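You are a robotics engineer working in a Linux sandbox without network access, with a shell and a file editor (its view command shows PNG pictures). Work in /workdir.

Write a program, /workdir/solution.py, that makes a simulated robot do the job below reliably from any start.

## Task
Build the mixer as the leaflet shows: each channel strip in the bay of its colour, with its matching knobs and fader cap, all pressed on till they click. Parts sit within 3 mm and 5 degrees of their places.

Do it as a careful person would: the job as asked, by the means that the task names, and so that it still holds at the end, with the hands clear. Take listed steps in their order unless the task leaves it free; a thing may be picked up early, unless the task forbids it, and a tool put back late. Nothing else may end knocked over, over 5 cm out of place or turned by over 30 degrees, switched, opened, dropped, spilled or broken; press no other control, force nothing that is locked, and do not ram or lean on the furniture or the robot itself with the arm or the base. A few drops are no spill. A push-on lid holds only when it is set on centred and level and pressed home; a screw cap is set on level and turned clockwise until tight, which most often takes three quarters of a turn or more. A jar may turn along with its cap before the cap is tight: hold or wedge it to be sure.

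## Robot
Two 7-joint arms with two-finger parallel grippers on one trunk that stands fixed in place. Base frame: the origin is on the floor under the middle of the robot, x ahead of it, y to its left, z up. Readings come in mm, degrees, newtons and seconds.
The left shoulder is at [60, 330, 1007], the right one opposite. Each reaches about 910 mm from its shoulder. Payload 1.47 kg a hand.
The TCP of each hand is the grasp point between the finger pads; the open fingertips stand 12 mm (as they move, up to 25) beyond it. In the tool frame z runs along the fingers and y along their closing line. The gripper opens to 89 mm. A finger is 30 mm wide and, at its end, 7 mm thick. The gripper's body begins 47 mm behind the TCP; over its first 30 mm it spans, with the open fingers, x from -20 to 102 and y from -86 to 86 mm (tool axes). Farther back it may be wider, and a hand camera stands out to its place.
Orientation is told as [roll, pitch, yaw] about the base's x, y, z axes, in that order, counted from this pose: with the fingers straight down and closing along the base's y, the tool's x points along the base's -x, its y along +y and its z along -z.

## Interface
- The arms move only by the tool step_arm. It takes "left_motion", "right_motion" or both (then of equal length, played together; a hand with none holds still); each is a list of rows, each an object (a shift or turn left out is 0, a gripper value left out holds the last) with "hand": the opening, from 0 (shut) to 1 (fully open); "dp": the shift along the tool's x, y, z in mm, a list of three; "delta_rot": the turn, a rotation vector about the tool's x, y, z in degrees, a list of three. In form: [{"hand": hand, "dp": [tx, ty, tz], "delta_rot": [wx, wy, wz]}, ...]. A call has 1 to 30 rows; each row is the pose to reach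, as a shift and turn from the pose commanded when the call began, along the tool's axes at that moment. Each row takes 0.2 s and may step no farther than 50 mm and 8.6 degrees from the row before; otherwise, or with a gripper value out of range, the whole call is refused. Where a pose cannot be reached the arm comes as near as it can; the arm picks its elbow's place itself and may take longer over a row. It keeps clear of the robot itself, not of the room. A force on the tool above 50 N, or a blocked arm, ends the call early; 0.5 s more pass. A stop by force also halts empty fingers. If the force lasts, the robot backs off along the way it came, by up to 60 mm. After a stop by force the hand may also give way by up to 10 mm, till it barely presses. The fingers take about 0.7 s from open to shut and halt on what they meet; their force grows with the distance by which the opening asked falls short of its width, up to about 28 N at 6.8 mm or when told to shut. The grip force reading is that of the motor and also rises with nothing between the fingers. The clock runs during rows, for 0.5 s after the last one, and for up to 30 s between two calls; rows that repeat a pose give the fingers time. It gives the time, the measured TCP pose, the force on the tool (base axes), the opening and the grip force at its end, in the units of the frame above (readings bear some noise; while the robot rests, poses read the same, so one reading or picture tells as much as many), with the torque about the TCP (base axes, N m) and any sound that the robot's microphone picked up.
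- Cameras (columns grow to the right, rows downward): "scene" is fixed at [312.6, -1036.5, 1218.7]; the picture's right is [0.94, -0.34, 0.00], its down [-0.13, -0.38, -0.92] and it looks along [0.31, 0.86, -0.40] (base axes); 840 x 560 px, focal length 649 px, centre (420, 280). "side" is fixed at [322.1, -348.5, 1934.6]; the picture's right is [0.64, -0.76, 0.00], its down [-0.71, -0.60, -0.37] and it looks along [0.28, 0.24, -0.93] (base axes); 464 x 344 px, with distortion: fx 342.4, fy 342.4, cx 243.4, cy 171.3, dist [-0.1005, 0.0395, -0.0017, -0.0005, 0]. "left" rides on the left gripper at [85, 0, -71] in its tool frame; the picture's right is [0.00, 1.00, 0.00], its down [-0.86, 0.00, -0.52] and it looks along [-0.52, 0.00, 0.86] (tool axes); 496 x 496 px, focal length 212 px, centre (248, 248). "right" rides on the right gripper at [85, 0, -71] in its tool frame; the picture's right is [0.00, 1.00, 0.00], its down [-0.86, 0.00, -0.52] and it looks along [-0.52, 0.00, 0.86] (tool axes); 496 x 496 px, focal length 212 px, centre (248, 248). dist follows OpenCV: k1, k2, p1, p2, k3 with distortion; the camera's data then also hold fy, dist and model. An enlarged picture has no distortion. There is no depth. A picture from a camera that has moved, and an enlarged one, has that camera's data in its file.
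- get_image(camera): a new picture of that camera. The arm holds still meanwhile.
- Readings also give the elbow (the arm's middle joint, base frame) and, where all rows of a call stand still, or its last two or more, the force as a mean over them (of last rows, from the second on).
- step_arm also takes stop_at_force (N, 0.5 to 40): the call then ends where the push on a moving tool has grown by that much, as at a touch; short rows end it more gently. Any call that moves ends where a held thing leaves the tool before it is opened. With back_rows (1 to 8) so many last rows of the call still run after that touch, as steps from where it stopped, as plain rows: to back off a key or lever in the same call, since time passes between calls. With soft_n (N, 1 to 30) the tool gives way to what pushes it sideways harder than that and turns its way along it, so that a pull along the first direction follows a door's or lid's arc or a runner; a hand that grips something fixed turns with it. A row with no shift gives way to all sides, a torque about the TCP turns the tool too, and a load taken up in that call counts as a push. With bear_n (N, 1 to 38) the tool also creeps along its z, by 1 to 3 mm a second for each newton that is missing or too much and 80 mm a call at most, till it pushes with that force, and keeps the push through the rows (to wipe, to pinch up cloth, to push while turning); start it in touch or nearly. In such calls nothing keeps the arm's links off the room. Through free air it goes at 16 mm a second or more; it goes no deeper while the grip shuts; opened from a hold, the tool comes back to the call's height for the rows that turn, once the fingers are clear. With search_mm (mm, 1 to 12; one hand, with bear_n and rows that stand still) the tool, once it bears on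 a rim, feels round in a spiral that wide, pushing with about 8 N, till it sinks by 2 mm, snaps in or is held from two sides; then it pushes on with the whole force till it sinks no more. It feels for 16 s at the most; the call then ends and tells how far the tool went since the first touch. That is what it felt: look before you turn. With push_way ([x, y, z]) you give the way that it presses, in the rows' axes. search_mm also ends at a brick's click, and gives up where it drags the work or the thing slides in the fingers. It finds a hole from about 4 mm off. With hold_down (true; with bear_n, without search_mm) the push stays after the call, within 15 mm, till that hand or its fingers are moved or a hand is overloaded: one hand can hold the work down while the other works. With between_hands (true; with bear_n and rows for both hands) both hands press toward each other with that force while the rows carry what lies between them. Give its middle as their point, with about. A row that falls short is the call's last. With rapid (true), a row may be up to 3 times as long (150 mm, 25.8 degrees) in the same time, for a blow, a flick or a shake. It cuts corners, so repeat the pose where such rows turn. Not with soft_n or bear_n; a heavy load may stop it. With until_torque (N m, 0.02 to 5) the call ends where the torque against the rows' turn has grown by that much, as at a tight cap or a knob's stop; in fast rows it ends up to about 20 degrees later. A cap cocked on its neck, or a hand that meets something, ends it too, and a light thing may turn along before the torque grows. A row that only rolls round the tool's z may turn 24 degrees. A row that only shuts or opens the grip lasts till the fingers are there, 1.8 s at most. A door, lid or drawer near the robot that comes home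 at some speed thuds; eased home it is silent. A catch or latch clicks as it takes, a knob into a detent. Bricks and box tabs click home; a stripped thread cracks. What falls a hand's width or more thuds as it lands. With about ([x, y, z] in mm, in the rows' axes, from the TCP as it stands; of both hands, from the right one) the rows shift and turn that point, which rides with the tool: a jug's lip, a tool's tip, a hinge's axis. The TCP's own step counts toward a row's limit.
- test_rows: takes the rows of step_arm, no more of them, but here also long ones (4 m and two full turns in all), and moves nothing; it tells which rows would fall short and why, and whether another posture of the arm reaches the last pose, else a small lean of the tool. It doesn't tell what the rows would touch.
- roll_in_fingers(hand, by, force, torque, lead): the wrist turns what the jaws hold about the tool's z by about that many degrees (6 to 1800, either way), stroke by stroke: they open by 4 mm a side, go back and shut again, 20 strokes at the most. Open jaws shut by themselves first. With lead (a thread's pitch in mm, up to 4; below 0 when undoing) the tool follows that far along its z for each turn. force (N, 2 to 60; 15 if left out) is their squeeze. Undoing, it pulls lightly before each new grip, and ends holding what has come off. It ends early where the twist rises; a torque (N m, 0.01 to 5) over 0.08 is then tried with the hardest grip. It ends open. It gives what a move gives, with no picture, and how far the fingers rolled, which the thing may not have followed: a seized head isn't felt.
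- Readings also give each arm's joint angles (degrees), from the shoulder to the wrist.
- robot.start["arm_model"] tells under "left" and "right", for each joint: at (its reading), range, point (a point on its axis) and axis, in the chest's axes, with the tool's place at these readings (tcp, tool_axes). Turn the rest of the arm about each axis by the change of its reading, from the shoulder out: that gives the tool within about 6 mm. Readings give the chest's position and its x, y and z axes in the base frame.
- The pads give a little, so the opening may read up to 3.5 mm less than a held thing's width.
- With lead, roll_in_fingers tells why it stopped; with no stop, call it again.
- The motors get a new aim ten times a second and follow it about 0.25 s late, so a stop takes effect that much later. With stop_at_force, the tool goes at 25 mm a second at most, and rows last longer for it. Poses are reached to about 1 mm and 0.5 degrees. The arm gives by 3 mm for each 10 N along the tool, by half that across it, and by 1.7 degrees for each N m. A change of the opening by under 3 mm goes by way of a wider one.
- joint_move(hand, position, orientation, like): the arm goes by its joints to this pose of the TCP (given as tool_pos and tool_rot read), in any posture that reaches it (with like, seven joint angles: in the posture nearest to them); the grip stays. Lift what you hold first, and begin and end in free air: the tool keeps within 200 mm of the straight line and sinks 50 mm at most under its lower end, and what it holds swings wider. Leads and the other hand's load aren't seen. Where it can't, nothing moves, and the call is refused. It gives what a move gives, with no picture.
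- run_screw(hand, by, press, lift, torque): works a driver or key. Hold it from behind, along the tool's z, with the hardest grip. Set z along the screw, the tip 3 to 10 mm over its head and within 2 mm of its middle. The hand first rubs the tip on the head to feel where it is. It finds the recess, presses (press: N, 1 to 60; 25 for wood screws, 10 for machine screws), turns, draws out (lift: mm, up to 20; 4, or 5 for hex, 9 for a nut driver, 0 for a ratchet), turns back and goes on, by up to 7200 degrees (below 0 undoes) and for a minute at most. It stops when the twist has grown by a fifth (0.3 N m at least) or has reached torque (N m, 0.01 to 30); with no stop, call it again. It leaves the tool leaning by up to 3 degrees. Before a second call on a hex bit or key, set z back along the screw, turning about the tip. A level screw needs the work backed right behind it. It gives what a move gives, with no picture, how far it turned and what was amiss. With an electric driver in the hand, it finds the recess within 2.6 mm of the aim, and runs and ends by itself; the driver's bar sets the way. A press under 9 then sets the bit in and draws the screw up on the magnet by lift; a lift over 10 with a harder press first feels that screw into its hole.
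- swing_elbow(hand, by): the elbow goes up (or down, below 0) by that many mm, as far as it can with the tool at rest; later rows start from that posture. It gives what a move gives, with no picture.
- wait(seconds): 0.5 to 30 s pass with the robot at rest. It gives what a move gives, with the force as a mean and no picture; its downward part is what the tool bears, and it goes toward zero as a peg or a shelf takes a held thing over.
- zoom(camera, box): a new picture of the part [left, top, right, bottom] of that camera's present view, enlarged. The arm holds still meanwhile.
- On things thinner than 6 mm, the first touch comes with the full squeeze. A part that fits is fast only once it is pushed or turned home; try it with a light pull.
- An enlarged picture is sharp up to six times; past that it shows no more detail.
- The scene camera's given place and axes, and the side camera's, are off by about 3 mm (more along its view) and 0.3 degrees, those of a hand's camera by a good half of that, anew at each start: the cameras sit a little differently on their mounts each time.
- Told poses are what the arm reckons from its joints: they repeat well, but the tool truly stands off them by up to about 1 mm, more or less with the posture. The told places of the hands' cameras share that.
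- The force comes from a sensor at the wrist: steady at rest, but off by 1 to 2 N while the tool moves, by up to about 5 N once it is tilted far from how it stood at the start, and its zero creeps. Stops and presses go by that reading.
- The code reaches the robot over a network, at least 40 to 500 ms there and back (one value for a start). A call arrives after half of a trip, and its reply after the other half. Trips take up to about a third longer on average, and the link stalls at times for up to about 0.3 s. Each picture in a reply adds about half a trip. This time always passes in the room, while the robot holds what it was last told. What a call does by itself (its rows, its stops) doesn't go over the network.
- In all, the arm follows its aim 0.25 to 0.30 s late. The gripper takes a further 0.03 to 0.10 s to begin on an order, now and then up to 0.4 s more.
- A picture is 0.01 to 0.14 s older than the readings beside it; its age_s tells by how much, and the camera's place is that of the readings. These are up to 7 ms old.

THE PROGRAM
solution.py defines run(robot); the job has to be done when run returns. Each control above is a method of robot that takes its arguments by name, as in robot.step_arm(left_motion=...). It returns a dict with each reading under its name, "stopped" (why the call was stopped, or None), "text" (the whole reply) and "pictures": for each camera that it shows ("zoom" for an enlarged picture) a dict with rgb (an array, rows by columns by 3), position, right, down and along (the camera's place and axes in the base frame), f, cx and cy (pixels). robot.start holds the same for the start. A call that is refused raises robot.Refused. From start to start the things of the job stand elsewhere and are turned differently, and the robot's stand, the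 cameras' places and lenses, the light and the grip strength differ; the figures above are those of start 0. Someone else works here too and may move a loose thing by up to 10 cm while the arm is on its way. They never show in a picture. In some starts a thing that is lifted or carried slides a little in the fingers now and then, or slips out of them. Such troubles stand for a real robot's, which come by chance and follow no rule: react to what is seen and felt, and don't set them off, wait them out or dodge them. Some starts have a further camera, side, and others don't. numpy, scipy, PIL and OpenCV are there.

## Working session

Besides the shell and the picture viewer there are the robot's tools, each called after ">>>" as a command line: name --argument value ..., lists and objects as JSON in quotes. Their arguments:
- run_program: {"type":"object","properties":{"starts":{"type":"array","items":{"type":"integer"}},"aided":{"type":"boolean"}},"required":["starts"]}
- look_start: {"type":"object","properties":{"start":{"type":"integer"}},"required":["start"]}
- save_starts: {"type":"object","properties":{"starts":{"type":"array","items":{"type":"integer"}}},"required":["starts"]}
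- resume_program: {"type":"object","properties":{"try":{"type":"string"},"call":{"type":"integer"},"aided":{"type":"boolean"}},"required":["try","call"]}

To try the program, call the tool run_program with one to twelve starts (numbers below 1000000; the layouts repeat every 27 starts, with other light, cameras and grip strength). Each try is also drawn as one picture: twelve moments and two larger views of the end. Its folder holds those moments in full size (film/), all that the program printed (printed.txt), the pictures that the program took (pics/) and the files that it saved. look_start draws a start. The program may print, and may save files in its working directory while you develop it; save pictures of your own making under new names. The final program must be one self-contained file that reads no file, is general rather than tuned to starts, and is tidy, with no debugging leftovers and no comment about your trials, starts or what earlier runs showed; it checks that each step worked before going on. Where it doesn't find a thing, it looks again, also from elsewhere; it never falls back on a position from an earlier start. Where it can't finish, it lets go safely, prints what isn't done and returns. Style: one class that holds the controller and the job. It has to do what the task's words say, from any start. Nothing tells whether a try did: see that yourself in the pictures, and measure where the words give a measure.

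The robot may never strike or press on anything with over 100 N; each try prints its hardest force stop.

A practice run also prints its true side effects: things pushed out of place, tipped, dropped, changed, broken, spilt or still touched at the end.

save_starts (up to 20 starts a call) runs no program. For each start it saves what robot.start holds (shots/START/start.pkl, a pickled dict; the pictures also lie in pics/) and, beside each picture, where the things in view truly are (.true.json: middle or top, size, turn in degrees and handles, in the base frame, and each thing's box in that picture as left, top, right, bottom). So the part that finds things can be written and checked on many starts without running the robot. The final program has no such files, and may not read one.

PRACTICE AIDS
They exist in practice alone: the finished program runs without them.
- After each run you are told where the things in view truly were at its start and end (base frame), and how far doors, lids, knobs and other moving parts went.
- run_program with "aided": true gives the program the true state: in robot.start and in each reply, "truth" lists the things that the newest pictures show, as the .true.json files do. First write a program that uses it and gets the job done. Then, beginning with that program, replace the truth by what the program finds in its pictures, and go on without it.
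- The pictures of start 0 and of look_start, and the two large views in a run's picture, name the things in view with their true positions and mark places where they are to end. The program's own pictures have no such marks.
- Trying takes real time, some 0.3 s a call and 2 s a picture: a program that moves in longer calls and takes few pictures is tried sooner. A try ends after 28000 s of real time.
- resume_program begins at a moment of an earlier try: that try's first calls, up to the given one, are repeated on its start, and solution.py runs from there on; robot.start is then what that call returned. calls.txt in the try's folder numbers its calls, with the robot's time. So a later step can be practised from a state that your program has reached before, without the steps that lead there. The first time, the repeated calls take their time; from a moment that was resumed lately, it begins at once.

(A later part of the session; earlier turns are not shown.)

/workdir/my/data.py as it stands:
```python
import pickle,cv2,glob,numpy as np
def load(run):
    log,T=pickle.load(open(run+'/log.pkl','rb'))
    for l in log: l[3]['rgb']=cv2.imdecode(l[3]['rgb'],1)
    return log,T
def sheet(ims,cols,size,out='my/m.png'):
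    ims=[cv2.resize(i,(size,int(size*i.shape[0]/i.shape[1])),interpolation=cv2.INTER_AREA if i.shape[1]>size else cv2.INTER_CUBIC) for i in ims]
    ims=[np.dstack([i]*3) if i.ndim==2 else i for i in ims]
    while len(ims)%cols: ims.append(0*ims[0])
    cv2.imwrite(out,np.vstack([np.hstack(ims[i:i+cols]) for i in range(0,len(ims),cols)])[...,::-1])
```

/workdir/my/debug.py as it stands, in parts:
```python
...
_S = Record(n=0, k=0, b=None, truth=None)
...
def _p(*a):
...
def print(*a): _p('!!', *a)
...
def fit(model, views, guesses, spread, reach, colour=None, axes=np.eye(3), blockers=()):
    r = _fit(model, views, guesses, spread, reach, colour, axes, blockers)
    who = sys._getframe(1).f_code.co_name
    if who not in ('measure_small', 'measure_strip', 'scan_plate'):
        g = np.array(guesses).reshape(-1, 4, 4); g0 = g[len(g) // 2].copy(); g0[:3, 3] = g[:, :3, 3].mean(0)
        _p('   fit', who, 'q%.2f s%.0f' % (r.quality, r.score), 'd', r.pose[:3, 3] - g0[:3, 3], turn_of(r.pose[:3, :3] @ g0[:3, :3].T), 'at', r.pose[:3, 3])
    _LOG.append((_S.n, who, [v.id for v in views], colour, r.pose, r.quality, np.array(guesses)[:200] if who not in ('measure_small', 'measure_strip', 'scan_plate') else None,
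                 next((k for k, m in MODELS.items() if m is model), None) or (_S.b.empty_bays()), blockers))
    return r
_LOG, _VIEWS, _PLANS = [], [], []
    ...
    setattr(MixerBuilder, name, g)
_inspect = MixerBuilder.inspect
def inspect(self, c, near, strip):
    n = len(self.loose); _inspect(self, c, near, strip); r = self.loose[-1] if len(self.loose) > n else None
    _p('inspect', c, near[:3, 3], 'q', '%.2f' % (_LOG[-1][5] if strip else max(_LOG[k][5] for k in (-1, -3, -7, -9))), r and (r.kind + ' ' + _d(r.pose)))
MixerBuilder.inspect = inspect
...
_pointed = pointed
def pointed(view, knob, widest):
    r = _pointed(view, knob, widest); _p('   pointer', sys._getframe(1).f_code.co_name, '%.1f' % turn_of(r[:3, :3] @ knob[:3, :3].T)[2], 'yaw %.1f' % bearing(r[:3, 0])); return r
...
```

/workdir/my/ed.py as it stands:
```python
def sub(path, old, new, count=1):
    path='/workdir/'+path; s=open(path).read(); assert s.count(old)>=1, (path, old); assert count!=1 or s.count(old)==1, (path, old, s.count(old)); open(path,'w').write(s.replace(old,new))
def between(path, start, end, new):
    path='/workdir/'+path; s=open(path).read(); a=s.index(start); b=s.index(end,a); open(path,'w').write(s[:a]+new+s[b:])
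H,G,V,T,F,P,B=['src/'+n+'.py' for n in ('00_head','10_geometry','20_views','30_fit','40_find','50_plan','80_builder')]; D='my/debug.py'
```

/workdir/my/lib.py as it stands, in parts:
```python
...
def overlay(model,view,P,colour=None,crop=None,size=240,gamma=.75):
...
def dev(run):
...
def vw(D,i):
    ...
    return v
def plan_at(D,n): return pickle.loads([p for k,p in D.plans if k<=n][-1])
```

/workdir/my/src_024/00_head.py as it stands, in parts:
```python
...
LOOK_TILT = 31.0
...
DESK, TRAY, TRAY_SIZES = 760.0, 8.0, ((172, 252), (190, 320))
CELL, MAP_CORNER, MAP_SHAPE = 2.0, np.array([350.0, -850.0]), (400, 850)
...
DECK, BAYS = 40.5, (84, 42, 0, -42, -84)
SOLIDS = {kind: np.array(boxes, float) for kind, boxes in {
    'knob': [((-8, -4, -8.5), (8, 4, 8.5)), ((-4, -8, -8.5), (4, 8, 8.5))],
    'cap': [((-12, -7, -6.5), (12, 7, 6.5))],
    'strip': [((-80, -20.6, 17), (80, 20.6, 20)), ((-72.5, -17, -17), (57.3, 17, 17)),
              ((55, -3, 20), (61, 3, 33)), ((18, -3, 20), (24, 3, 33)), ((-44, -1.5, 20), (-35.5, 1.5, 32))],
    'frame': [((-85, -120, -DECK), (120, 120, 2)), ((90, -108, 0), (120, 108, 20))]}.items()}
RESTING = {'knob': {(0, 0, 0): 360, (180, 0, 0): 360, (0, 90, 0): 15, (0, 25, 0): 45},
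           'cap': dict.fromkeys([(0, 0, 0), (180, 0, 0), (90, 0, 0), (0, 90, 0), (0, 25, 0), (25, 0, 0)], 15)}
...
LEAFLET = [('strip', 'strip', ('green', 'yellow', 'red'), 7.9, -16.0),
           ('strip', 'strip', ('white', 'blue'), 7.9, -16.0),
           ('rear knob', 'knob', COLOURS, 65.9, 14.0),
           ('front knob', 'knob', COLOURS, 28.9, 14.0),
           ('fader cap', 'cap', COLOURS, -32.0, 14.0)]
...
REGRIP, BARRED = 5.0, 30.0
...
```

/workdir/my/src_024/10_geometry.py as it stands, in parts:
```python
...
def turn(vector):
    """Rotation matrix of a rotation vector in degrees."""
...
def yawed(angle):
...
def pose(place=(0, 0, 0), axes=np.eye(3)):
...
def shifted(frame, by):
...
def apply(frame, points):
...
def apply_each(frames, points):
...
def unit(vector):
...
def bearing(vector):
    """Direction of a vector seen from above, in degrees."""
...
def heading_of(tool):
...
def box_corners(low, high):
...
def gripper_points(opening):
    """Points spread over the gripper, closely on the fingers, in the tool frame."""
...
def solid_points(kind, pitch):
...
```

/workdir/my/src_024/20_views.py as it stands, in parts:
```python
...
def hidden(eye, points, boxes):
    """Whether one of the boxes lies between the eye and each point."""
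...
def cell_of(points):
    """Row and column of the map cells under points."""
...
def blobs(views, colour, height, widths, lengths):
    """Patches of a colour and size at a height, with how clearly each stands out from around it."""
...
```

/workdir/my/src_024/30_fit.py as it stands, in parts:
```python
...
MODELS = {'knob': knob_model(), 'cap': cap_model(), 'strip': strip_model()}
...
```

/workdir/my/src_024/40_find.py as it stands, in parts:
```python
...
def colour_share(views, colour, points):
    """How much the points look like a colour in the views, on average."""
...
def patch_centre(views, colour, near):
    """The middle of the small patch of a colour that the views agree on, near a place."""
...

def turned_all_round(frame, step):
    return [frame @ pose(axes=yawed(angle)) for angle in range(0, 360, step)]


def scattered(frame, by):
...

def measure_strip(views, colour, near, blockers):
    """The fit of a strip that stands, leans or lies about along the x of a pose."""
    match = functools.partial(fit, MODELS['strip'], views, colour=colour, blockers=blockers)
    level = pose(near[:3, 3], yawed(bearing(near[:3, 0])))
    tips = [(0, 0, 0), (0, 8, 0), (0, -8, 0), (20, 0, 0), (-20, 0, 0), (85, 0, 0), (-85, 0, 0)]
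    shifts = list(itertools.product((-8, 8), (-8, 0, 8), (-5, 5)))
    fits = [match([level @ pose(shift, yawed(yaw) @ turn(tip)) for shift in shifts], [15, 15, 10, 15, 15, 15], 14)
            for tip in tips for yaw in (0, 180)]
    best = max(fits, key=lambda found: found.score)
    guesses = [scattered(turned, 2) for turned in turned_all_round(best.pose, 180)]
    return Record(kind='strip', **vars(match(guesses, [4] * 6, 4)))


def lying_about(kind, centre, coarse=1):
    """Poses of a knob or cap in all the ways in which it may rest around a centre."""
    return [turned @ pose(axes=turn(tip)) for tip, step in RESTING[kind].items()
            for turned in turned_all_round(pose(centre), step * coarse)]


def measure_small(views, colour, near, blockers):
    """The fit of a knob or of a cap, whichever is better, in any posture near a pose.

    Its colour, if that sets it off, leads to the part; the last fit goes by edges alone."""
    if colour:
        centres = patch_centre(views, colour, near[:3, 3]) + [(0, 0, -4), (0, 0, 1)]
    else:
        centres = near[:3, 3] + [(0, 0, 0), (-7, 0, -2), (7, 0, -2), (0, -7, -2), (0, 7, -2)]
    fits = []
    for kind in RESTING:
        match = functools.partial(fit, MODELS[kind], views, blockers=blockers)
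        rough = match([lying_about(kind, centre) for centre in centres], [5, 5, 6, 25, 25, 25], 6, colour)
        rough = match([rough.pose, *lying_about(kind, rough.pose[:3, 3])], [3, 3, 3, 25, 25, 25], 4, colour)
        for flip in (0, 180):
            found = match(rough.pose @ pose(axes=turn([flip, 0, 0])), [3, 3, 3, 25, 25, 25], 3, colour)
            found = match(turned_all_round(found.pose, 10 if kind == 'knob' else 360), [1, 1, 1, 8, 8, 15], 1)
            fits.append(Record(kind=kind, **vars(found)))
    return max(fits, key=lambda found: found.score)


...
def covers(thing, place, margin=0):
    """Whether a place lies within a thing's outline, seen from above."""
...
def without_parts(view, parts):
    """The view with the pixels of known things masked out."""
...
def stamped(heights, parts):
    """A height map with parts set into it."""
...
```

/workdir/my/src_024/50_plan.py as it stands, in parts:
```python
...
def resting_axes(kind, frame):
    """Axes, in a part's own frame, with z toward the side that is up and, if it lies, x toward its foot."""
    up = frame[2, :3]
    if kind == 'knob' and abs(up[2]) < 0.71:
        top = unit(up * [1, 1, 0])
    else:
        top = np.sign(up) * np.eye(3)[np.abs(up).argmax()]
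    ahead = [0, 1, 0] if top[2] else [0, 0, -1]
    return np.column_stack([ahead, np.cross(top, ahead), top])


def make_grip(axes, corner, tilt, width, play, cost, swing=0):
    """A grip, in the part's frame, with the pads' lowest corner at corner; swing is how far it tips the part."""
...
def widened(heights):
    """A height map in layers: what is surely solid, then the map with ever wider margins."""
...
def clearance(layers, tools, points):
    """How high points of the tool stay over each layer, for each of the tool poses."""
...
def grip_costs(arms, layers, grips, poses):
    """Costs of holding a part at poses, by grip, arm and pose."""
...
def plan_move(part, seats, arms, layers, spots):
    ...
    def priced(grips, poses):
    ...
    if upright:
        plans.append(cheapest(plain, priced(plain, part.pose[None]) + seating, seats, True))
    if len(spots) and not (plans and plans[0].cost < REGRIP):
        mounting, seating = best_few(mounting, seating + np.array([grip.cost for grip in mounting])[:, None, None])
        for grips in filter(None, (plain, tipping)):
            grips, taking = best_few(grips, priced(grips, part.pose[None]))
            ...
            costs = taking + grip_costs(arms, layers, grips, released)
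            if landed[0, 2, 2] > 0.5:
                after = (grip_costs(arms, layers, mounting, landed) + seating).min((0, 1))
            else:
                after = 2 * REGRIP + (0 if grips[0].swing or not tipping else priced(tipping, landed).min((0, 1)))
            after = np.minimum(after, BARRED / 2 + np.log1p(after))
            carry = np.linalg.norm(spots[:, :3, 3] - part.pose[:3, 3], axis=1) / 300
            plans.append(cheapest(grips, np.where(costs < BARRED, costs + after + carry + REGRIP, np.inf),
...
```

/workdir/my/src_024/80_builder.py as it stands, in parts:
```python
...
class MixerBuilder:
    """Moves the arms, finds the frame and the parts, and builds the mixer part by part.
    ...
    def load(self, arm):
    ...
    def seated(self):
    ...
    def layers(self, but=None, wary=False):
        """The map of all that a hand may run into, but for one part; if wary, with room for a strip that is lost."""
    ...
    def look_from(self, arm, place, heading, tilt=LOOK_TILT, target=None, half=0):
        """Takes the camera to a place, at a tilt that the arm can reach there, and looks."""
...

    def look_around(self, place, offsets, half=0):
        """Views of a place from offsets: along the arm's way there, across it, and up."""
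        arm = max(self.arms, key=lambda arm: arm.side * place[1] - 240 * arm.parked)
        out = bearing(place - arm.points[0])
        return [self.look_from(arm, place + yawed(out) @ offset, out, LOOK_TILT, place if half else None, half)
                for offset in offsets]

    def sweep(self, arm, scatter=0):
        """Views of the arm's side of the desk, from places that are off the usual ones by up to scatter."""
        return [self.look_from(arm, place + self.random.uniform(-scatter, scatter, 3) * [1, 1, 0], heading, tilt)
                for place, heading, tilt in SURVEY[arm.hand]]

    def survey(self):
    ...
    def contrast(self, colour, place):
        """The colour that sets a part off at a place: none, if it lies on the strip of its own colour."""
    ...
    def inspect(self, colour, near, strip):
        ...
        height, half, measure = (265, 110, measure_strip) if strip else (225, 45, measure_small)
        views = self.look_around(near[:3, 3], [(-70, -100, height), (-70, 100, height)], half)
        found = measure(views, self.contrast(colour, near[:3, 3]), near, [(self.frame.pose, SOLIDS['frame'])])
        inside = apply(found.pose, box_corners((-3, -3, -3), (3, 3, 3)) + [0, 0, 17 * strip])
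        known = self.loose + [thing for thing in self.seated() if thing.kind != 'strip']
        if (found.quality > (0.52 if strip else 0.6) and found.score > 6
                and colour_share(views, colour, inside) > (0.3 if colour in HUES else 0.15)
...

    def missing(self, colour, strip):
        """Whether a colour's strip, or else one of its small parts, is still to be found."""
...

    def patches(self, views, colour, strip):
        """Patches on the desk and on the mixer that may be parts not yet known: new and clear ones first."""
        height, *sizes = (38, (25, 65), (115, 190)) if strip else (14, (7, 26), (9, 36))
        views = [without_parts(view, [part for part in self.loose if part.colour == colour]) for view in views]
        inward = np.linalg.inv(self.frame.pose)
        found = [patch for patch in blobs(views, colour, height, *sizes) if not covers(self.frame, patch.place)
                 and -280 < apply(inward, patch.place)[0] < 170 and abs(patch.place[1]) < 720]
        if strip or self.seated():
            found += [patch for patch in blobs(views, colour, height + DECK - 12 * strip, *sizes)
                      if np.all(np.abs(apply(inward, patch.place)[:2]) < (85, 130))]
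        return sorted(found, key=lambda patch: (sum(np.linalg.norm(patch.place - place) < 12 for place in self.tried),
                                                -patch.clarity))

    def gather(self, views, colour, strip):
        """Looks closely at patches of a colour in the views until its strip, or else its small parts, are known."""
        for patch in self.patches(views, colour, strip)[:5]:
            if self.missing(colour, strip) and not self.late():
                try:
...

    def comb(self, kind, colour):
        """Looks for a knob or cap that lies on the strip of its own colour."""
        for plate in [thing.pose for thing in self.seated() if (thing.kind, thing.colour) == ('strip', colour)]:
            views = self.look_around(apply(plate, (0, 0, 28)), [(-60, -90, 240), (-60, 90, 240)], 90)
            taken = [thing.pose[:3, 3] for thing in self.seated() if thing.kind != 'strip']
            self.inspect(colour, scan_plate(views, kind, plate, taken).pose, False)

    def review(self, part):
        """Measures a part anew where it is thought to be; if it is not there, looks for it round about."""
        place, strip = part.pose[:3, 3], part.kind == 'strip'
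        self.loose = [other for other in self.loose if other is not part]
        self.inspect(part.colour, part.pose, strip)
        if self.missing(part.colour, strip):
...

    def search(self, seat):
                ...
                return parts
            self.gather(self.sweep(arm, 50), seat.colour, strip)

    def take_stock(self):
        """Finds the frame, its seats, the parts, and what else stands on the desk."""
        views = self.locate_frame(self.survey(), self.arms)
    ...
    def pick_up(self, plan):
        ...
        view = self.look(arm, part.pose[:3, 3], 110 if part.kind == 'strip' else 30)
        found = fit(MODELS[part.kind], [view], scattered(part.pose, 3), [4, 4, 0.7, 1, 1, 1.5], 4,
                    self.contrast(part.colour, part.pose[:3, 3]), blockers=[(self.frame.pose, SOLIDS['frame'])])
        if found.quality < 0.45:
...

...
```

View /workdir/my/o.png

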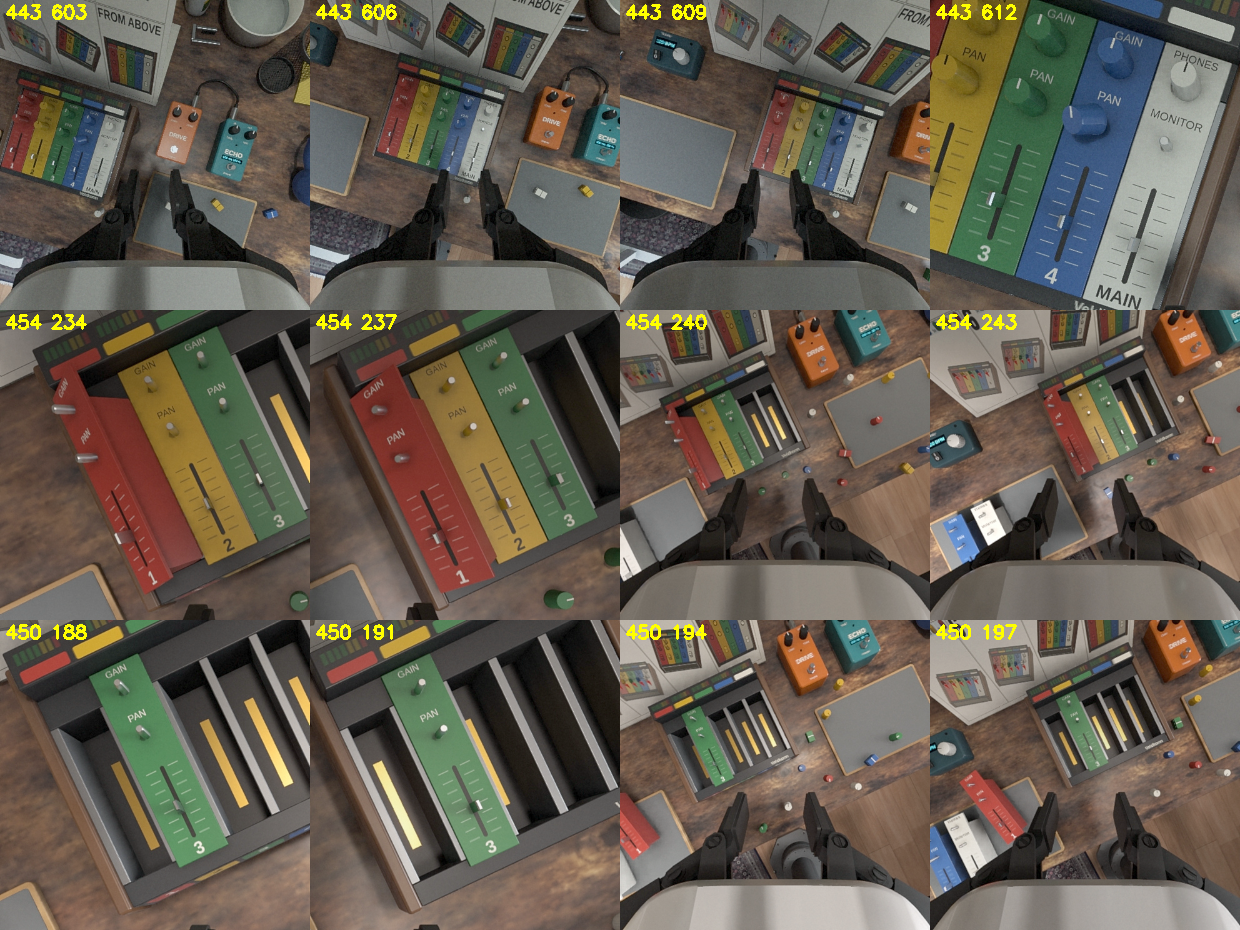

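```bash
cd /workdir
cd my; cat > e40.py <<'E'
from ed import *
# ---- finding
between(F,'def measure_small(','def pointed(','''def lying_on(kind, grounds):
    """Poses of a knob or cap in all the ways in which it may rest on each of some points."""
    poses = np.array(lying_about(kind, (0, 0, 0), 2))
    poses[:, 2, 3] -= apply_each(poses, solid_points(kind, 5))[..., 2].min(1)
    return [shifted(resting, ground) for ground in grounds for resting in poses]


def grounds_at(frame, places):
    """The points on which a part may rest at some places: on the mixer, or else on the desk or a tray."""
    grounds = []
    for place in places:
        x, y, _ = apply(np.linalg.inv(frame), place)
        on_mixer = -85 < x < 120 and abs(y) < 120
        grounds += [apply(frame, (x, y, 4 + 15 * (x > 90)))] if on_mixer else [(*place[:2], z) for z in (0, TRAY)]
    return grounds


def refine_small(views, kind, colour, rough, blockers):
    """The best fit of a knob or cap around a rough pose, either way up; the last fit goes by edges alone."""
    match = functools.partial(fit, MODELS[kind], views, blockers=blockers)
    rough = match([rough, *lying_about(kind, rough[:3, 3])], [3, 3, 3, 25, 25, 25], 4, colour).pose
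    fits = [match(rough @ pose(axes=turn([flip, 0, 0])), [3, 3, 3, 25, 25, 25], 3, colour) for flip in (0, 180)]
    fits = [match(turned_all_round(found.pose, 10 if kind == 'knob' else 360), [1, 1, 1, 8, 8, 15], 1) for found in fits]
    return Record(kind=kind, **vars(best_of(fits)))


def scan_small(views, kind, colour, grounds, blockers):
    """The best fit of a knob or cap that rests on any of many points."""
    fits = [fit(MODELS[kind], views, lying_on(kind, grounds[k:k + 7]), [4, 4, 3, 12, 12, 15], 4, colour,
                blockers=blockers) for k in range(0, len(grounds), 7)]
    fits.sort(key=lambda found: -found.score)
    return best_of(refine_small(views, kind, colour, found.pose, blockers) for found in fits[:3])


def measure_small(views, colour, near, blockers):
    """The fit of a knob or of a cap, whichever is better, in any posture near a pose.

    Its colour, if that sets it off, leads to the part; if the fit is poor, the ground around is scanned."""
    centre = patch_centre(views, colour, near[:3, 3]) if colour else near[:3, 3]
    fits = []
    for kind in RESTING:
        guesses = [lying_about(kind, centre + (0, 0, rise)) for rise in (-4, 1)]
        rough = fit(MODELS[kind], views, guesses, [5, 5, 6, 25, 25, 25], 6, colour, blockers=blockers)
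        fits.append(refine_small(views, kind, colour, rough.pose, blockers))
    if best_of(fits).score < 16:
        reach = range(-7, 8, 7) if colour else range(-21, 22, 7)
        grounds = grounds_at(blockers[0][0], [centre + (x, y, 0) for x, y in itertools.product(reach, repeat=2)])
        fits += [scan_small(views, kind, colour, grounds, blockers) for kind in RESTING]
    return best_of(fits)


''')
sub(F,'''def turned_all_round(''','''def best_of(fits):
    return max(fits, key=lambda found: found.score)


def turned_all_round(''')
sub(F,'''    best = max(fits, key=lambda found: found.score)
    guesses = [scattered(turned, 2) for turned in turned_all_round(best.pose, 180)]''','''    guesses = [scattered(turned, 2) for turned in turned_all_round(best_of(fits).pose, 180)]''')
E
python e40.py; cat > t46.py <<'E'
from lib import *
cases=pickle.load(open('missed.pkl','rb'))
ims=[]
for k in map(int,sys.argv[1:]):
    r,n,c,p,q=cases[k]; D=dev(r); vs=[vw(D,v.id) for v in D.views if v.n<=n][-2:]
    frame,seats,loose,seat,plan=plan_at(D,n)
    own=[Record(kind='strip',pose=frame.pose@s.offset) for s in seats if s.done and s.kind=='strip' and s.colour==c]
    col=None if any(covers(t,p,6) for t in own) else c
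    t=time.time(); f=measure_small(vs,col,pose(p),[(frame.pose,SOLIDS['frame'])])
    print(k,r[-3:],n,c,col,f.kind,f.pose[:3,3],Rotation.from_matrix(f.pose[:3,:3]).as_euler('xyz',degrees=True).round(),'q %.2f s %.1f'%(f.quality,f.score),'share %.2f'%colour_share(vs,c,apply(f.pose,box_corners((-3,-3,-3),(3,3,3)))),'%.1fs'%(time.time()-t),flush=True)
E
(python t46.py $(seq 0 17) > /tmp/a.txt &  python t46.py $(seq 18 35) > /tmp/b.txt; wait); cat /tmp/a.txt /tmp/b.txt; cat reg.py; cat reg.out | tail -20
```

```text
0 432 421 white white knob [ 789.83 -215.06    8.43] [  0.  -0. -30.] q 0.86 s 23.9 share 0.56 5.4s
1 432 901 white white cap [ 698.25 -253.25   13.75] [-180.    1.    5.] q 0.92 s 24.6 share 0.44 5.7s
2 432 941 white None cap [ 650.97 -149.41   56.05] [  6.   3. -89.] q 0.49 s 4.6 share 0.04 8.6s
3 433 531 red red cap [864.75  -1.14  40.04] [-6. 50. 84.] q 0.51 s 3.7 share 0.91 3.3s
4 441 477 white white knob [ 841.14 -145.15   67.82] [-110.   43.   78.] q 0.49 s 3.1 share 0.02 3.6s
5 443 621 blue None knob [773.26 -79.64  47.77] [-15. -73. 106.] q 0.51 s 5.1 share 1.00 8.4s
6 443 648 blue blue knob [ 960.5  -542.42    9.64] [12. 25. 53.] q 0.50 s 2.6 share 0.58 4.8s
7 443 654 blue blue cap [899.76 -68.11  68.75] [87. -2. -1.] q 0.58 s 4.5 share 0.00 3.0s
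8 443 734 blue blue cap [ 953.05 -106.54   15.59] [ 85.  78. -96.] q 0.56 s 5.9 share 0.00 4.4s
9 443 742 blue blue knob [849.47 435.4    1.94] [-109.   50.   53.] q 0.47 s 3.2 share 0.99 5.0s
10 443 787 blue blue cap [829.37 442.08   2.06] [170.   0. 160.] q 0.52 s 5.5 share 1.00 5.1s
11 443 968 white white cap [ 627.84 -258.47    6.52] [101.   8. -89.] q 0.50 s 3.7 share 0.30 5.5s
12 447 437 white white cap [ 806.15 -148.72   37.74] [90.  0.  0.] q 0.55 s 3.0 share 0.73 3.9s
13 447 966 blue None cap [678.81 -89.26  57.71] [-176.   89.   -2.] q 0.76 s 15.9 share 1.00 7.8s
14 447 989 blue blue knob [801.14 433.95   2.12] [-45.  73. -67.] q 0.48 s 3.4 share 1.00 4.8s
18 449 966 green green cap [817.14  11.68  53.23] [ 1. 27. 90.] q 0.50 s 2.3 share 0.00 2.8s
19 449 1167 green green cap [844.96 -30.07  66.76] [-3. 18. 89.] q 0.55 s 4.2 share 0.00 3.2s
20 454 562 green green cap [786.54 -61.86  48.44] [-104.   -1.   -1.] q 0.46 s 2.2 share 1.00 3.4s
21 456 327 red red cap [785.76  20.2   43.14] [ -14.   79. -103.] q 0.53 s 3.7 share 1.00 3.3s
22 456 474 green green cap [850.46  34.54  71.2 ] [138.  76. -45.] q 0.45 s 1.1 share 0.00 2.9s
23 456 486 green green cap [ 900.34 -136.82   29.06] [-154.   -3.  -91.] q 0.74 s 5.0 share 1.00 4.3s
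24 456 504 green None knob [722.55 -37.9   47.38] [-16. -71. 107.] q 0.49 s 4.0 share 1.00 8.2s
25 456 831 green green knob [839.4   17.02  68.08] [ 8. -2. 11.] q 0.49 s 2.6 share 0.00 3.4s
26 456 873 green green cap [844.17 -29.48  10.29] [89. -9. 97.] q 0.83 s 3.0 share 0.54 3.1s
27 456 887 green green cap [ 899.25 -139.38   25.5 ] [-17.  35.  70.] q 0.45 s 2.5 share 0.75 5.2s
28 456 899 green green cap [837.72 -25.54  70.49] [ 2. 19. 90.] q 0.62 s 4.9 share 0.00 3.0s
29 456 1034 green green cap [836.99  53.01  70.99] [  1.   4. -88.] q 0.50 s 2.1 share 0.00 2.7s
30 456 1040 green green cap [906.25  72.24  30.16] [-85.   5. -98.] q 0.47 s 2.6 share 0.32 4.8s
31 456 1257 white white cap [ 752.86 -247.59    6.76] [ 90.   0. 104.] q 0.72 s 14.7 share 0.81 5.4s
32 456 1273 white white cap [ 884.57 -142.42   19.1 ] [76. -2. 91.] q 0.56 s 6.3 share 0.57 5.1s
33 456 1297 white None cap [ 649.95 -119.02   54.19] [173.   4.  89.] q 0.47 s 3.0 share 0.23 8.1s
34 456 1336 white None knob [ 795.71 -133.47   54.86] [-0.  1. -1.] q 0.79 s 25.7 share 0.46 7.7s
35 456 1375 white white cap [ 820.62 -393.56   24.04] [100.  -6. -91.] q 0.51 s 4.1 share 0.19 5.4s
from lib import *
rng=np.random.default_rng(1); R={}
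for r,V,t,P,col in pairs():
    if 'strip' in t['name']: f=measure_strip(V,col,pose(P+rng.normal(0,3,3)-[0,0,8],yawed(t['yaw']+90+rng.normal(0,3))),())
    else: f=measure_small(V,col,pose(P+rng.normal(0,3,3)+[0,0,5]),())
    ok=f.kind in t['name']; e=np.linalg.norm((f.pose[:3,3]-P)[:2]); dy=wrap(bearing(f.pose[:3,0])-t['yaw']-90)
    if f.kind=='cap': dy=wrap(2*dy)/2
    R.setdefault(f.kind,[]).append(f.quality)
    cs=colour_share(V,col,apply(f.pose,box_points((-3,-3,-3),(3,3,3),3)+[0,0,17*(f.kind=='strip')]))
    if not ok or f.quality<0.68 or lean(f.pose[:3,2])>8 or abs(dy)>4 or cs<0.6: print(r,col,t['name'],f.kind,'q%.2f s%.0f e%.1f dy%.0f lean %.0f cs %.2f'%(f.quality,f.score,e,dy,lean(f.pose[:3,2]),cs),'low %.1f'%apply(f.pose,solid_points(f.kind,5))[:,2].min())
for k,v in R.items(): print(k,len(v),np.percentile(v,[0,10,50,100]))
_start113 yellow channel strip strip q0.78 s42 e5.1 dy0 lean 24 cs 1.00 low -0.9
_start113 blue mixer knob knob q0.80 s20 e2.5 dy-90 lean 91 cs 1.00 low -1.4
1_start22 red fader cap cap q0.87 s25 e1.2 dy-6 lean 27 cs 0.94 low -0.5
1_start28 red fader cap cap q0.83 s23 e1.1 dy-1 lean 25 cs 0.86 low -0.2
1_start35 red fader cap cap q0.88 s25 e1.2 dy-2 lean 23 cs 0.81 low 0.3
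1_start35 blue mixer knob knob q0.85 s21 e2.0 dy-90 lean 90 cs 1.00 low -1.1
1_start35 red mixer knob knob q0.88 s22 e1.4 dy-90 lean 90 cs 1.00 low -1.2
1_start50 yellow fader cap cap q0.88 s26 e2.5 dy1 lean 26 cs 0.99 low -0.2
1_start50 green mixer knob knob q0.83 s19 e2.9 dy90 lean 90 cs 1.00 low -1.7
11_start7 yellow mixer knob knob q0.82 s22 e2.0 dy89 lean 90 cs 1.00 low -1.5
11_start7 green fader cap cap q0.81 s21 e1.2 dy-1 lean 90 cs 0.99 low -0.0
1_start80 yellow channel strip strip q0.74 s42 e1.9 dy-1 lean 8 cs 1.00 low -0.3
1_start80 yellow mixer knob knob q0.84 s21 e2.2 dy-89 lean 89 cs 1.00 low -0.8
1_start80 green mixer knob knob q0.80 s21 e3.0 dy88 lean 89 cs 1.00 low -1.0
1_start80 yellow fader cap cap q0.82 s22 e2.7 dy1 lean 27 cs 1.00 low 0.4
1_start85 blue fader cap cap q0.82 s22 e1.7 dy5 lean 25 cs 0.95 low -0.8
1_start94 blue mixer knob knob q0.86 s23 e2.1 dy-90 lean 90 cs 1.00 low -1.3
strip 26 [0.71 0.72 0.74 0.81]
cap 26 [0.81 0.83 0.88 0.93]
knob 65 [0.77 0.84 0.92 0.95]Traceback (most recent call last):
  File "/workdir/my/t46.py", line 6, in <module>
    frame,seats,loose,seat,plan=plan_at(D,n)
                                ~~~~~~~^^^^^
  File "/workdir/my/lib.py", line 65, in plan_at
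    def plan_at(D,n): return pickle.loads([p for k,p in D.plans if k<=n][-1])
                                          ~~~~~~~~~~~~~~~~~~~~~~~~~~~~~~^^^^
IndexError: list index out of range
```

```bash
cd /workdir/my; cat > e41.py <<'E'
from ed import *
between(F,'def measure_strip(','def lying_about(','''def fit_part(kind, views, frame, guesses, spread, reach, colour=None):
    """The fit of a loose part, some of which the frame may hide."""
    found = fit(MODELS[kind], views, guesses, spread, reach, colour, blockers=[(frame, SOLIDS['frame'])])
    return Record(kind=kind, **vars(found))


def measure_strip(views, frame, colour, near):
    """The fit of a strip that stands, leans or lies about along the x of a pose."""
    match = functools.partial(fit_part, 'strip', views, frame, colour=colour)
    level = pose(near[:3, 3], yawed(bearing(near[:3, 0])))
    tips = [(0, 0, 0), (0, 8, 0), (0, -8, 0), (20, 0, 0), (-20, 0, 0), (85, 0, 0), (-85, 0, 0)]
    shifts = list(itertools.product((-8, 8), (-8, 0, 8), (-5, 5)))
    fits = [match([level @ pose(shift, yawed(yaw) @ turn(tip)) for shift in shifts], [15, 15, 10, 15, 15, 15], 14)
            for tip in tips for yaw in (0, 180)]
    return match([scattered(turned, 2) for turned in turned_all_round(best_of(fits).pose, 180)], [4] * 6, 4)


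''')
between(F,'def refine_small(','def pointed(','''def refine_small(views, frame, colour, rough):
    """The best fit of a knob or cap around a rough one, either way up; the last fit goes by edges alone."""
    match, spread = functools.partial(fit_part, rough.kind, views, frame), [3, 3, 3, 25, 25, 25]
    better = match([rough.pose, *lying_about(rough.kind, rough.pose[:3, 3])], spread, 4, colour)
    flips = [match(better.pose @ pose(axes=turn([flip, 0, 0])), spread, 3, colour) for flip in (0, 180)]
    return best_of(match(turned_all_round(flip.pose, 10 if flip.kind == 'knob' else 360), [1, 1, 1, 8, 8, 15], 1)
                   for flip in flips)


def scan_small(views, frame, colour, kind, places):
    """The best fit of a knob or cap that rests at any of many places."""
    grounds = grounds_at(frame, places)
    fits = [fit_part(kind, views, frame, lying_on(kind, grounds[k:k + 7]), [4, 4, 3, 12, 12, 15], 4, colour)
            for k in range(0, len(grounds), 7)]
    return best_of(refine_small(views, frame, colour, rough) for rough in sorted(fits, key=lambda f: -f.score)[:3])


def measure_small(views, frame, colour, near):
    """The fit of a knob or of a cap, whichever is better, in any posture near a pose.

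    Its colour, if that sets it off, leads to the part; if the fit is poor, the ground around is scanned."""
    centre = patch_centre(views, colour, near[:3, 3]) if colour else near[:3, 3]
    fits = []
    for kind in RESTING:
        guesses = [lying_about(kind, centre + (0, 0, rise)) for rise in (-4, 1)]
        rough = fit_part(kind, views, frame, guesses, [5, 5, 6, 25, 25, 25], 6, colour)
        fits.append(refine_small(views, frame, colour, rough))
    if best_of(fits).score < 16:
        across = range(-7, 8, 7) if colour else range(-21, 22, 7)
        places = [centre + (x, y, 0) for x, y in itertools.product(across, repeat=2)]
        fits += [scan_small(views, frame, colour, kind, places) for kind in RESTING]
    return best_of(fits)


''')
sub(B,'''near, [(self.frame.pose, SOLIDS['frame'])])''','''near)''')
sub(B,'''found = measure(views, self.contrast''','''found = measure(views, self.frame.pose, self.contrast''')
sub(B,'''found.score > 6''','''found.score > 8''')
sub(B,'''        found = fit(MODELS[part.kind], [view], scattered(part.pose, 3), [4, 4, 0.7, 1, 1, 1.5], 4,
                    self.contrast(part.colour, part.pose[:3, 3]), blockers=[(self.frame.pose, SOLIDS['frame'])])''',
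'''        found = fit_part(part.kind, [view], self.frame.pose, scattered(part.pose, 3), [4, 4, 0.7, 1, 1, 1.5], 4,
                         self.contrast(part.colour, part.pose[:3, 3]))''')
between(B,'    def look_around(','    def sweep(','''    def look_around(self, place, offsets, half=0):
        """Views of a place from offsets: along the arm's way there, across it, and up.

        Enlarged views are taken from two of them only, if possible from where the frame does not hide the place."""
        arm = max(self.arms, key=lambda arm: arm.side * place[1] - 240 * arm.parked)
        out, inward = bearing(place - arm.points[0]), np.linalg.inv(self.frame.pose)
        eyes = [place + yawed(out) @ offset for offset in offsets]
        if half:
            eyes = sorted(eyes, key=lambda eye: hidden(*apply(inward, [eye, place]), SOLIDS['frame']).any())[:2]
        return [self.look_from(arm, eye, out, LOOK_TILT, place if half else None, half) for eye in eyes]

''')
sub(B,'''[(-70, -100, height), (-70, 100, height)], half)''','''[(-70, -100, height), (-70, 100, height), (-150, 0, height)], half)''')
between(B,'    def patches(','    def gather(','''    def patches(self, views, colour, strip):
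        """Patches on the desk and on the mixer that may be parts not yet known: new and clear ones first."""
        height, *sizes = (38, (25, 65), (115, 190)) if strip else (14, (7, 26), (9, 36))
        views = [without_parts(view, [part for part in self.loose if part.colour == colour]) for view in views]
        inward, found = np.linalg.inv(self.frame.pose), []
        for patch in blobs(views if strip else [without_parts(view, [self.frame]) for view in views],
                           colour, height, *sizes):
            x, y, _ = apply(inward, patch.place)
            if -280 < x < (-85 if abs(y) < 120 else 170) and abs(patch.place[1]) < 720:
                found.append(patch)
        if strip or self.seated():
            found += [patch for patch in blobs(views, colour, height + DECK - 12 * strip, *sizes)
                      if np.all(np.abs(apply(inward, patch.place)[:2]) < (85, 130))]
        return sorted(found, key=lambda patch: (sum(np.linalg.norm(patch.place - place) < 12 for place in self.tried),
                                                -patch.clarity))

''')
between(B,'    def comb(','    def review(','''    def comb(self, kind, colour):
        """Looks for a knob or cap that lies on the strip of its own colour."""
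        for plate in [thing.pose for thing in self.seated() if (thing.kind, thing.colour) == ('strip', colour)]:
            offsets = np.array([(-60, -90, 240), (-60, 90, 240)]) + self.random.uniform(-20, 20, (2, 3))
            views = self.look_around(apply(plate, (0, 0, 28)), offsets, 90)
            places = apply(plate, list(itertools.product(range(-72, 100, 7), range(-21, 22, 7), [20])))
            taken = [thing for thing in self.seated() if thing.kind != 'strip']
            places = [place for place in places if not any(covers(thing, place, 6) for thing in taken)]
            views = [without_parts(view, taken) for view in views]
            self.inspect(colour, scan_small(views, self.frame.pose, None, kind, places).pose, False)

''')
sub(B,'''            self.gather(self.sweep(arm, 50), seat.colour, strip)
''','''            self.gather(self.sweep(arm, 50), seat.colour, strip)
            if self.missing(seat.colour, strip):
                self.comb(seat.kind, seat.colour)
''')
sub(D,'''    who = sys._getframe(1).f_code.co_name
    if who not in ('measure_small', 'measure_strip', 'scan_plate'):''','''    who = sys._getframe(1).f_code.co_name
    if who == 'fit_part': who = 'pick_up' if sys._getframe(2).f_code.co_name == 'pick_up' else 'measure_small'
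    if who not in ('measure_small', 'measure_strip', 'scan_plate'):''')
sub(D,'''    _p('inspect', c, near[:3, 3], 'q', '%.2f' % (_LOG[-1][5] if strip else max(_LOG[k][5] for k in (-1, -3, -7, -9))), r and''','''    _p('inspect', c, near[:3, 3], 'q', '%.2f s%.0f' % (_S.found.quality, _S.found.score), r and''')
sub(D,'''_inspect = MixerBuilder.inspect''','''def _keep(f):
    def g(*a): _S.found = f(*a); return _S.found
    return g
measure_small, measure_strip = _keep(measure_small), _keep(measure_strip)
_inspect = MixerBuilder.inspect''')
E
python e41.py; cat > t47.py <<'E'
from lib import *
import re
ims=[]
for r,n,c,kind in [('024_start443',615,'blue','knob'),('024_start433',814,'yellow','knob'),('024_start447',None,'blue','cap')]:
    D=dev(r)
    for f in D.fits:
        if f[1]=='scan_plate' and (n is None or abs(f[0]-n)<5): break
    else: continue
    n=f[0]; vs=[vw(D,i) for i in f[2]]
    frame,seats,loose,seat,plan=plan_at(D,n)
    S=[Record(kind=s.kind,colour=s.colour,pose=frame.pose@s.offset) for s in seats if s.done]
    plate=[t.pose for t in S if t.kind=='strip' and t.colour==c][0]
    places = apply(plate, list(itertools.product(range(-72, 100, 7), range(-21, 22, 7), [20])))
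    taken = [thing for thing in S if thing.kind != 'strip']
    places = [place for place in places if not any(covers(thing, place, 6) for thing in taken)]
    t=time.time(); g=scan_small(vs,frame.pose,None,kind,places)
    print(r,n,g.kind,g.pose[:3,3],apply(np.linalg.inv(frame.pose),g.pose[:3,3]),Rotation.from_matrix(g.pose[:3,:3]).as_euler('xyz',degrees=True).round(),'q %.2f s %.1f'%(g.quality,g.score),'%.1fs'%(time.time()-t))
    if r.endswith('443'): g.pose[:3,3]=apply(frame.pose,(28,-36,14))
    for v in vs: ims.append(overlay(MODELS[g.kind],v,g.pose,None,crop=26,size=300))
while len(ims)%4: ims.append(0*ims[0])
cv2.imwrite('/workdir/my/o.png',np.vstack([np.hstack(ims[i:i+4]) for i in range(0,len(ims),4)])[...,::-1])
E
python t47.py
```

```text
024_start443 615 knob [772.81 -78.85  50.03] [ -8.5  -29.06   9.11] [ -6. -83. 101.] q 0.45 s 2.2 5.3s
024_start433 814 knob [831.68 -82.2   54.02] [48.   18.6  13.12] [-180.    0. -109.] q 0.73 s 15.3 6.0s
024_start447 995 cap [680.28 -87.7   58.64] [-48.76 -38.04  18.47] [147.  90. -39.] q 0.61 s 8.8 12.4s
```

View /workdir/my/o.png

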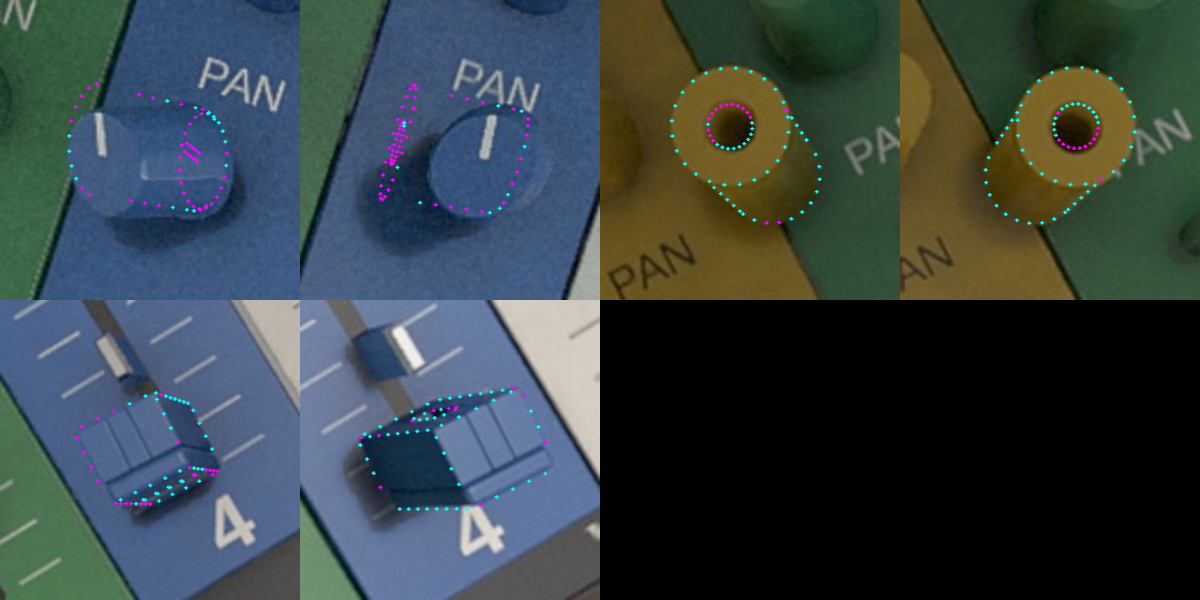

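```bash
cd /workdir/my; cat > e42.py <<'E'
from ed import *
between(F,'def grounds_at(','def refine_small(','''def grounds_at(frame, places):
    """The points on which a part may rest at some places: on the mixer and its shafts, or on the desk or a tray."""
    shafts = np.array([(x, side) for *_, x, _ in LEAFLET[2:] for side in BAYS])
    grounds = []
    for place in places:
        x, y, _ = apply(np.linalg.inv(frame), place)
        if -85 < x < 120 and abs(y) < 120:
            levels = (19,) if x > 90 else (4, 14) if np.linalg.norm(shafts - (x, y), axis=1).min() < 8 else (4,)
            grounds += [apply(frame, (x, y, z)) for z in levels]
        else:
            grounds += [(*place[:2], z) for z in (0, TRAY)]
    return grounds


''')
sub(B,'''            views = [without_parts(view, taken) for view in views]
''','')
# ---- planner
sub(P,'''    ahead = [0, 1, 0] if top[2] else [0, 0, -1]
''','''    ahead = [0, 1, 0] if top[2] else [0, 0, -1]
    if top[2] < 0:
        ahead = unit(frame[0, :3] * [kind == 'knob', 1, 0])
''')
sub(P,'''    """Axes, in a part's own frame, with z toward the side that is up and, if it lies, x toward its foot."""''',
'''    """Axes, in a part's own frame, with z toward the side that is up and x the way in which it can be tipped.

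    That is toward its foot if it lies, and away from the robot if it is upside down."""''')
sub(P,'''            if landed[0, 2, 2] > 0.5:
                after = (grip_costs(arms, layers, mounting, landed) + seating).min((0, 1))
            else:
                after = 2 * REGRIP + (0 if grips[0].swing or not tipping else priced(tipping, landed).min((0, 1)))
            after = np.minimum(after, BARRED / 2 + np.log1p(after))
''','''            tips_left = round(1 - landed[0, 2, 2])
            if tips_left:
                after = seating.min() + (0 if grips[0].swing or not tipping else priced(tipping, landed).min((0, 1)))
            else:
                after = (grip_costs(arms, layers, mounting, landed) + seating).min((0, 1))
            after = np.minimum(after, BARRED / 2 + np.log1p(after)) + 2 * REGRIP * tips_left
''')
open('/workdir/'+P,'a').write('''

def raking_ways(part, arms, layers, front):
    """The best few level shifts, with their costs, that take a part along open ground to where it is easy to grip."""
    place, foot = part.pose[:3, 3], apply(part.pose, solid_points(part.kind, 5))[:, 2].min()
    ground = np.abs(layers[..., 1] - foot) < 6
    room = CELL * cv2.distanceTransform(ground.astype(np.uint8), cv2.DIST_L2, 5)
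    ways = np.array([yawed(angle)[:, 0] * length for angle in range(0, 360, 10) for length in np.geomspace(15, 180, 10)])
    lengths = np.linalg.norm(ways, axis=1)
    tracks = place + np.linspace(8 * unit(ways), ways, 40, axis=1)
    narrowest = room[cell_of(tracks)].min(1)
    keep = (narrowest > 1) & (tracks[:, -1, 0] > front)
    ways, costs = ways[keep], np.clip(9 - narrowest[keep], 0, None) / 2 + lengths[keep] / 50
    if len(ways):
        ends = np.array([pose((*(place + way)[:2], foot)) for way in ways])
        grips = [make_grip(yawed(heading), [0, 0, 4], 38, 18, 12, 0) for heading in range(-60, 61, 30)]
        costs += np.minimum(grip_costs(arms, layers, grips, ends).min(1), 15).mean(0)
    best = []
    for k in np.argsort(costs):
        if all(unit(ways[k]) @ unit(way) < 0.97 for way, _ in best):
            best.append((ways[k], costs[k]))
    return best[:6], foot


def plan_rake(part, arms, layers, front):
    """The best stroke with which the fingertips push a knob or cap out of a tight place, or None.

    They come down behind it, or else bear on its top; a little open, they keep it from rolling aside."""
    ways, foot = raking_ways(part, arms, layers, front)
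    own, strokes = stamped(np.zeros(MAP_SHAPE, np.float32), [part])[..., None], []
    for (way, way_cost), opening in itertools.product(ways, (0, 8)):
        shapes = np.array(list(itertools.product(range(-60, 61, 20), (20, 35, 50, 60), (3, 9, 15), (4, 7, 10, 13))))
        shapes = shapes[foot + shapes[:, 3] < own.max() - 2.5]
        tools = np.array([make_grip(yawed(heading), [*(part.pose[:3, 3] - behind * unit(way))[:2], foot + lift],
                                    tilt, opening, 0, 0).tool for heading, tilt, behind, lift in shapes])
        free = clearance(own, tools, gripper_points(opening))[:, 0] > -3
        tools, shapes = tools[free], shapes[free]
        if len(tools):
            steps = np.array([pose(shift) for shift in np.linspace(0, way, 2 + int(np.linalg.norm(way) / 12))])
            costs = grip_costs(arms, layers, [Record(tool=tool, opening=opening) for tool in tools], steps).max(2)
            costs += (way_cost + shapes[:, 3] / 3 + 2 * (opening == 0))[:, None]
            tool, arm = np.unravel_index(costs.argmin(), costs.shape)
            strokes.append(Record(part=part, arm=arms[arm], tool=tools[tool], opening=opening, way=way,
                                  cost=costs.min()))
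    return min((stroke for stroke in strokes if stroke.cost < BARRED), key=lambda stroke: stroke.cost, default=None)
''')
E
python e42.py; cat > t48.py <<'E'
from lib import *
def state(r,n):
    D=dev('024_start'+r); frame,seats,loose,seat,plan=plan_at(D,n)
    parts=[p for p in loose if (p.kind,p.colour)==(seat.kind,seat.colour)]
    part=plan.part if plan else parts[-1]
    S=[Record(kind=s.kind,colour=s.colour,pose=frame.pose@s.offset) for s in seats if s.done]
    L=widened(stamped(D.clutter.astype(np.float32),[frame,*S,*[o for o in loose if o is not part]]))
    for a in D.arms: a.failed=[]
    return D,frame,seat,part,L
if __name__=='__main__':
  ims=[]
  for r,n in [('432',549),('436',636),('441',668),('449',832),('454',704),('456',682),('441',991),('447',682),('432',725),('441',794)]:
    D,frame,seat,part,L=state(r,n)
    t=time.time(); s=plan_rake(part,D.arms,L,D.area[0][0]); t=time.time()-t
    p=part.pose[:3,3]; r0,c0=cell_of(p); h=stamped(L[...,1],[part]); K=3
    im=cv2.applyColorMap(np.clip(h*3.4,0,255).astype(np.uint8),cv2.COLORMAP_TURBO)
    im=cv2.resize(im,None,fx=K,fy=K,interpolation=cv2.INTER_NEAREST)
    px=lambda q: tuple(int(v) for v in ((np.asarray(q)[:2]-MAP_CORNER)/CELL*K+K/2)[::-1])
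    if s:
        pts=apply(s.tool,gripper_points(s.opening)); low=pts[pts[:,2]<p[2]+10]
        for q in low: cv2.circle(im,px(q),0,(255,255,255),-1)
        cv2.arrowedLine(im,px(p),px(p+s.way),(0,0,0),1)
        c=pts[pts[:,2].argmin()]
        g=np.min([clearance(L,shifted(s.tool,s.way*u)[None],gripper_points(s.opening))[0] for u in np.linspace(0,1,20)],0)
        print(r,n,apply(np.linalg.inv(frame.pose),p).round(),s.arm.hand,'h%.0f t%.0f'%(heading_of(s.tool),np.degrees(np.arcsin(s.tool[2,0]))),'open',s.opening,'way',s.way.round(),'corner',(c-p).round(),'cost %.1f'%s.cost,g.round(),'%.1fs'%t)
    else: print(r,n,None,raking_ways(part,D.arms,L,D.area[0][0]))
    im=im[(r0-55)*K:(r0+25)*K,(c0-40)*K:(c0+40)*K][::-1,::-1]; ims.append(np.ascontiguousarray(im))
  cv2.imwrite('/workdir/my/o.png',np.vstack([np.hstack(ims[i:i+5]) for i in range(0,len(ims),5)]))
E
python t48.py; python t47.py
```

```text
432 549 [59. 20. 11.] left h-40 t50 open 8 way [-60.   0.   0.] corner [12. -3.  4.] cost 10.8 [22. -0. -7. -7.] 1.1s
436 636 [ 41. -74.  12.] left h-40 t60 open 0 way [-43.  15.   0.] corner [ 8. -3.  4.] cost 10.3 [23.  9. -1. -7.] 0.9s
441 668 [ 68. -66.  12.] right h-20 t60 open 0 way [-137.    0.    0.] corner [15.  0.  1.] cost 12.9 [20.  2. -9. -9.] 1.2s
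449 832 [80. 79. 12.] right h20 t50 open 8 way [-156.  -90.    0.] corner [14.  4. -2.] cost 24.8 [  3. -13. -13. -13.] 0.8s
454 704 [45. 33. 11.] right h20 t50 open 8 way [-46. -38.   0.] corner [13.  6. -2.] cost 21.4 [  6. -14. -14. -14.] 0.8s
456 682 [50. 94. 12.] left h-40 t60 open 8 way [-51. -60.   0.] corner [7. 8. 4.] cost 11.0 [23.  4.  1. -7.] 0.8s
441 991 [  90. -147.  -32.] right h0 t35 open 8 way [-102.  -18.    0.] corner [15. -1.  4.] cost 7.6 [ 13.   6.   4. -17.] 0.8s
447 682 [ 105. -408.  -34.] right h20 t50 open 8 way [-45.  -8.   0.] corner [16. -1.  0.] cost 9.7 [7. 7. 7. 7.] 0.5s
432 725 [  58. -165.  -32.] right h40 t20 open 0 way [-60.   0.   0.] corner [15.  0.  4.] cost 9.6 [ 13.   5.   2. -23.] 0.7s
441 794 [  91. -146.  -33.] right h0 t35 open 8 way [-102.  -18.    0.] corner [15. -1.  4.] cost 7.6 [ 13.   6.   4. -17.] 0.8s
024_start443 615 knob [878.89 -91.3   64.44] [ 97.54 -41.6   23.73] [  99.   63. -173.] q 0.64 s 2.2 6.0s
024_start433 814 knob [831.68 -82.21  54.02] [48.   18.6  13.11] [180.  -0.  -1.] q 0.73 s 15.7 6.1s
024_start447 995 cap [680.28 -87.7   58.64] [-48.76 -38.04  18.47] [147.  90. -39.] q 0.61 s 8.8 13.1s
```

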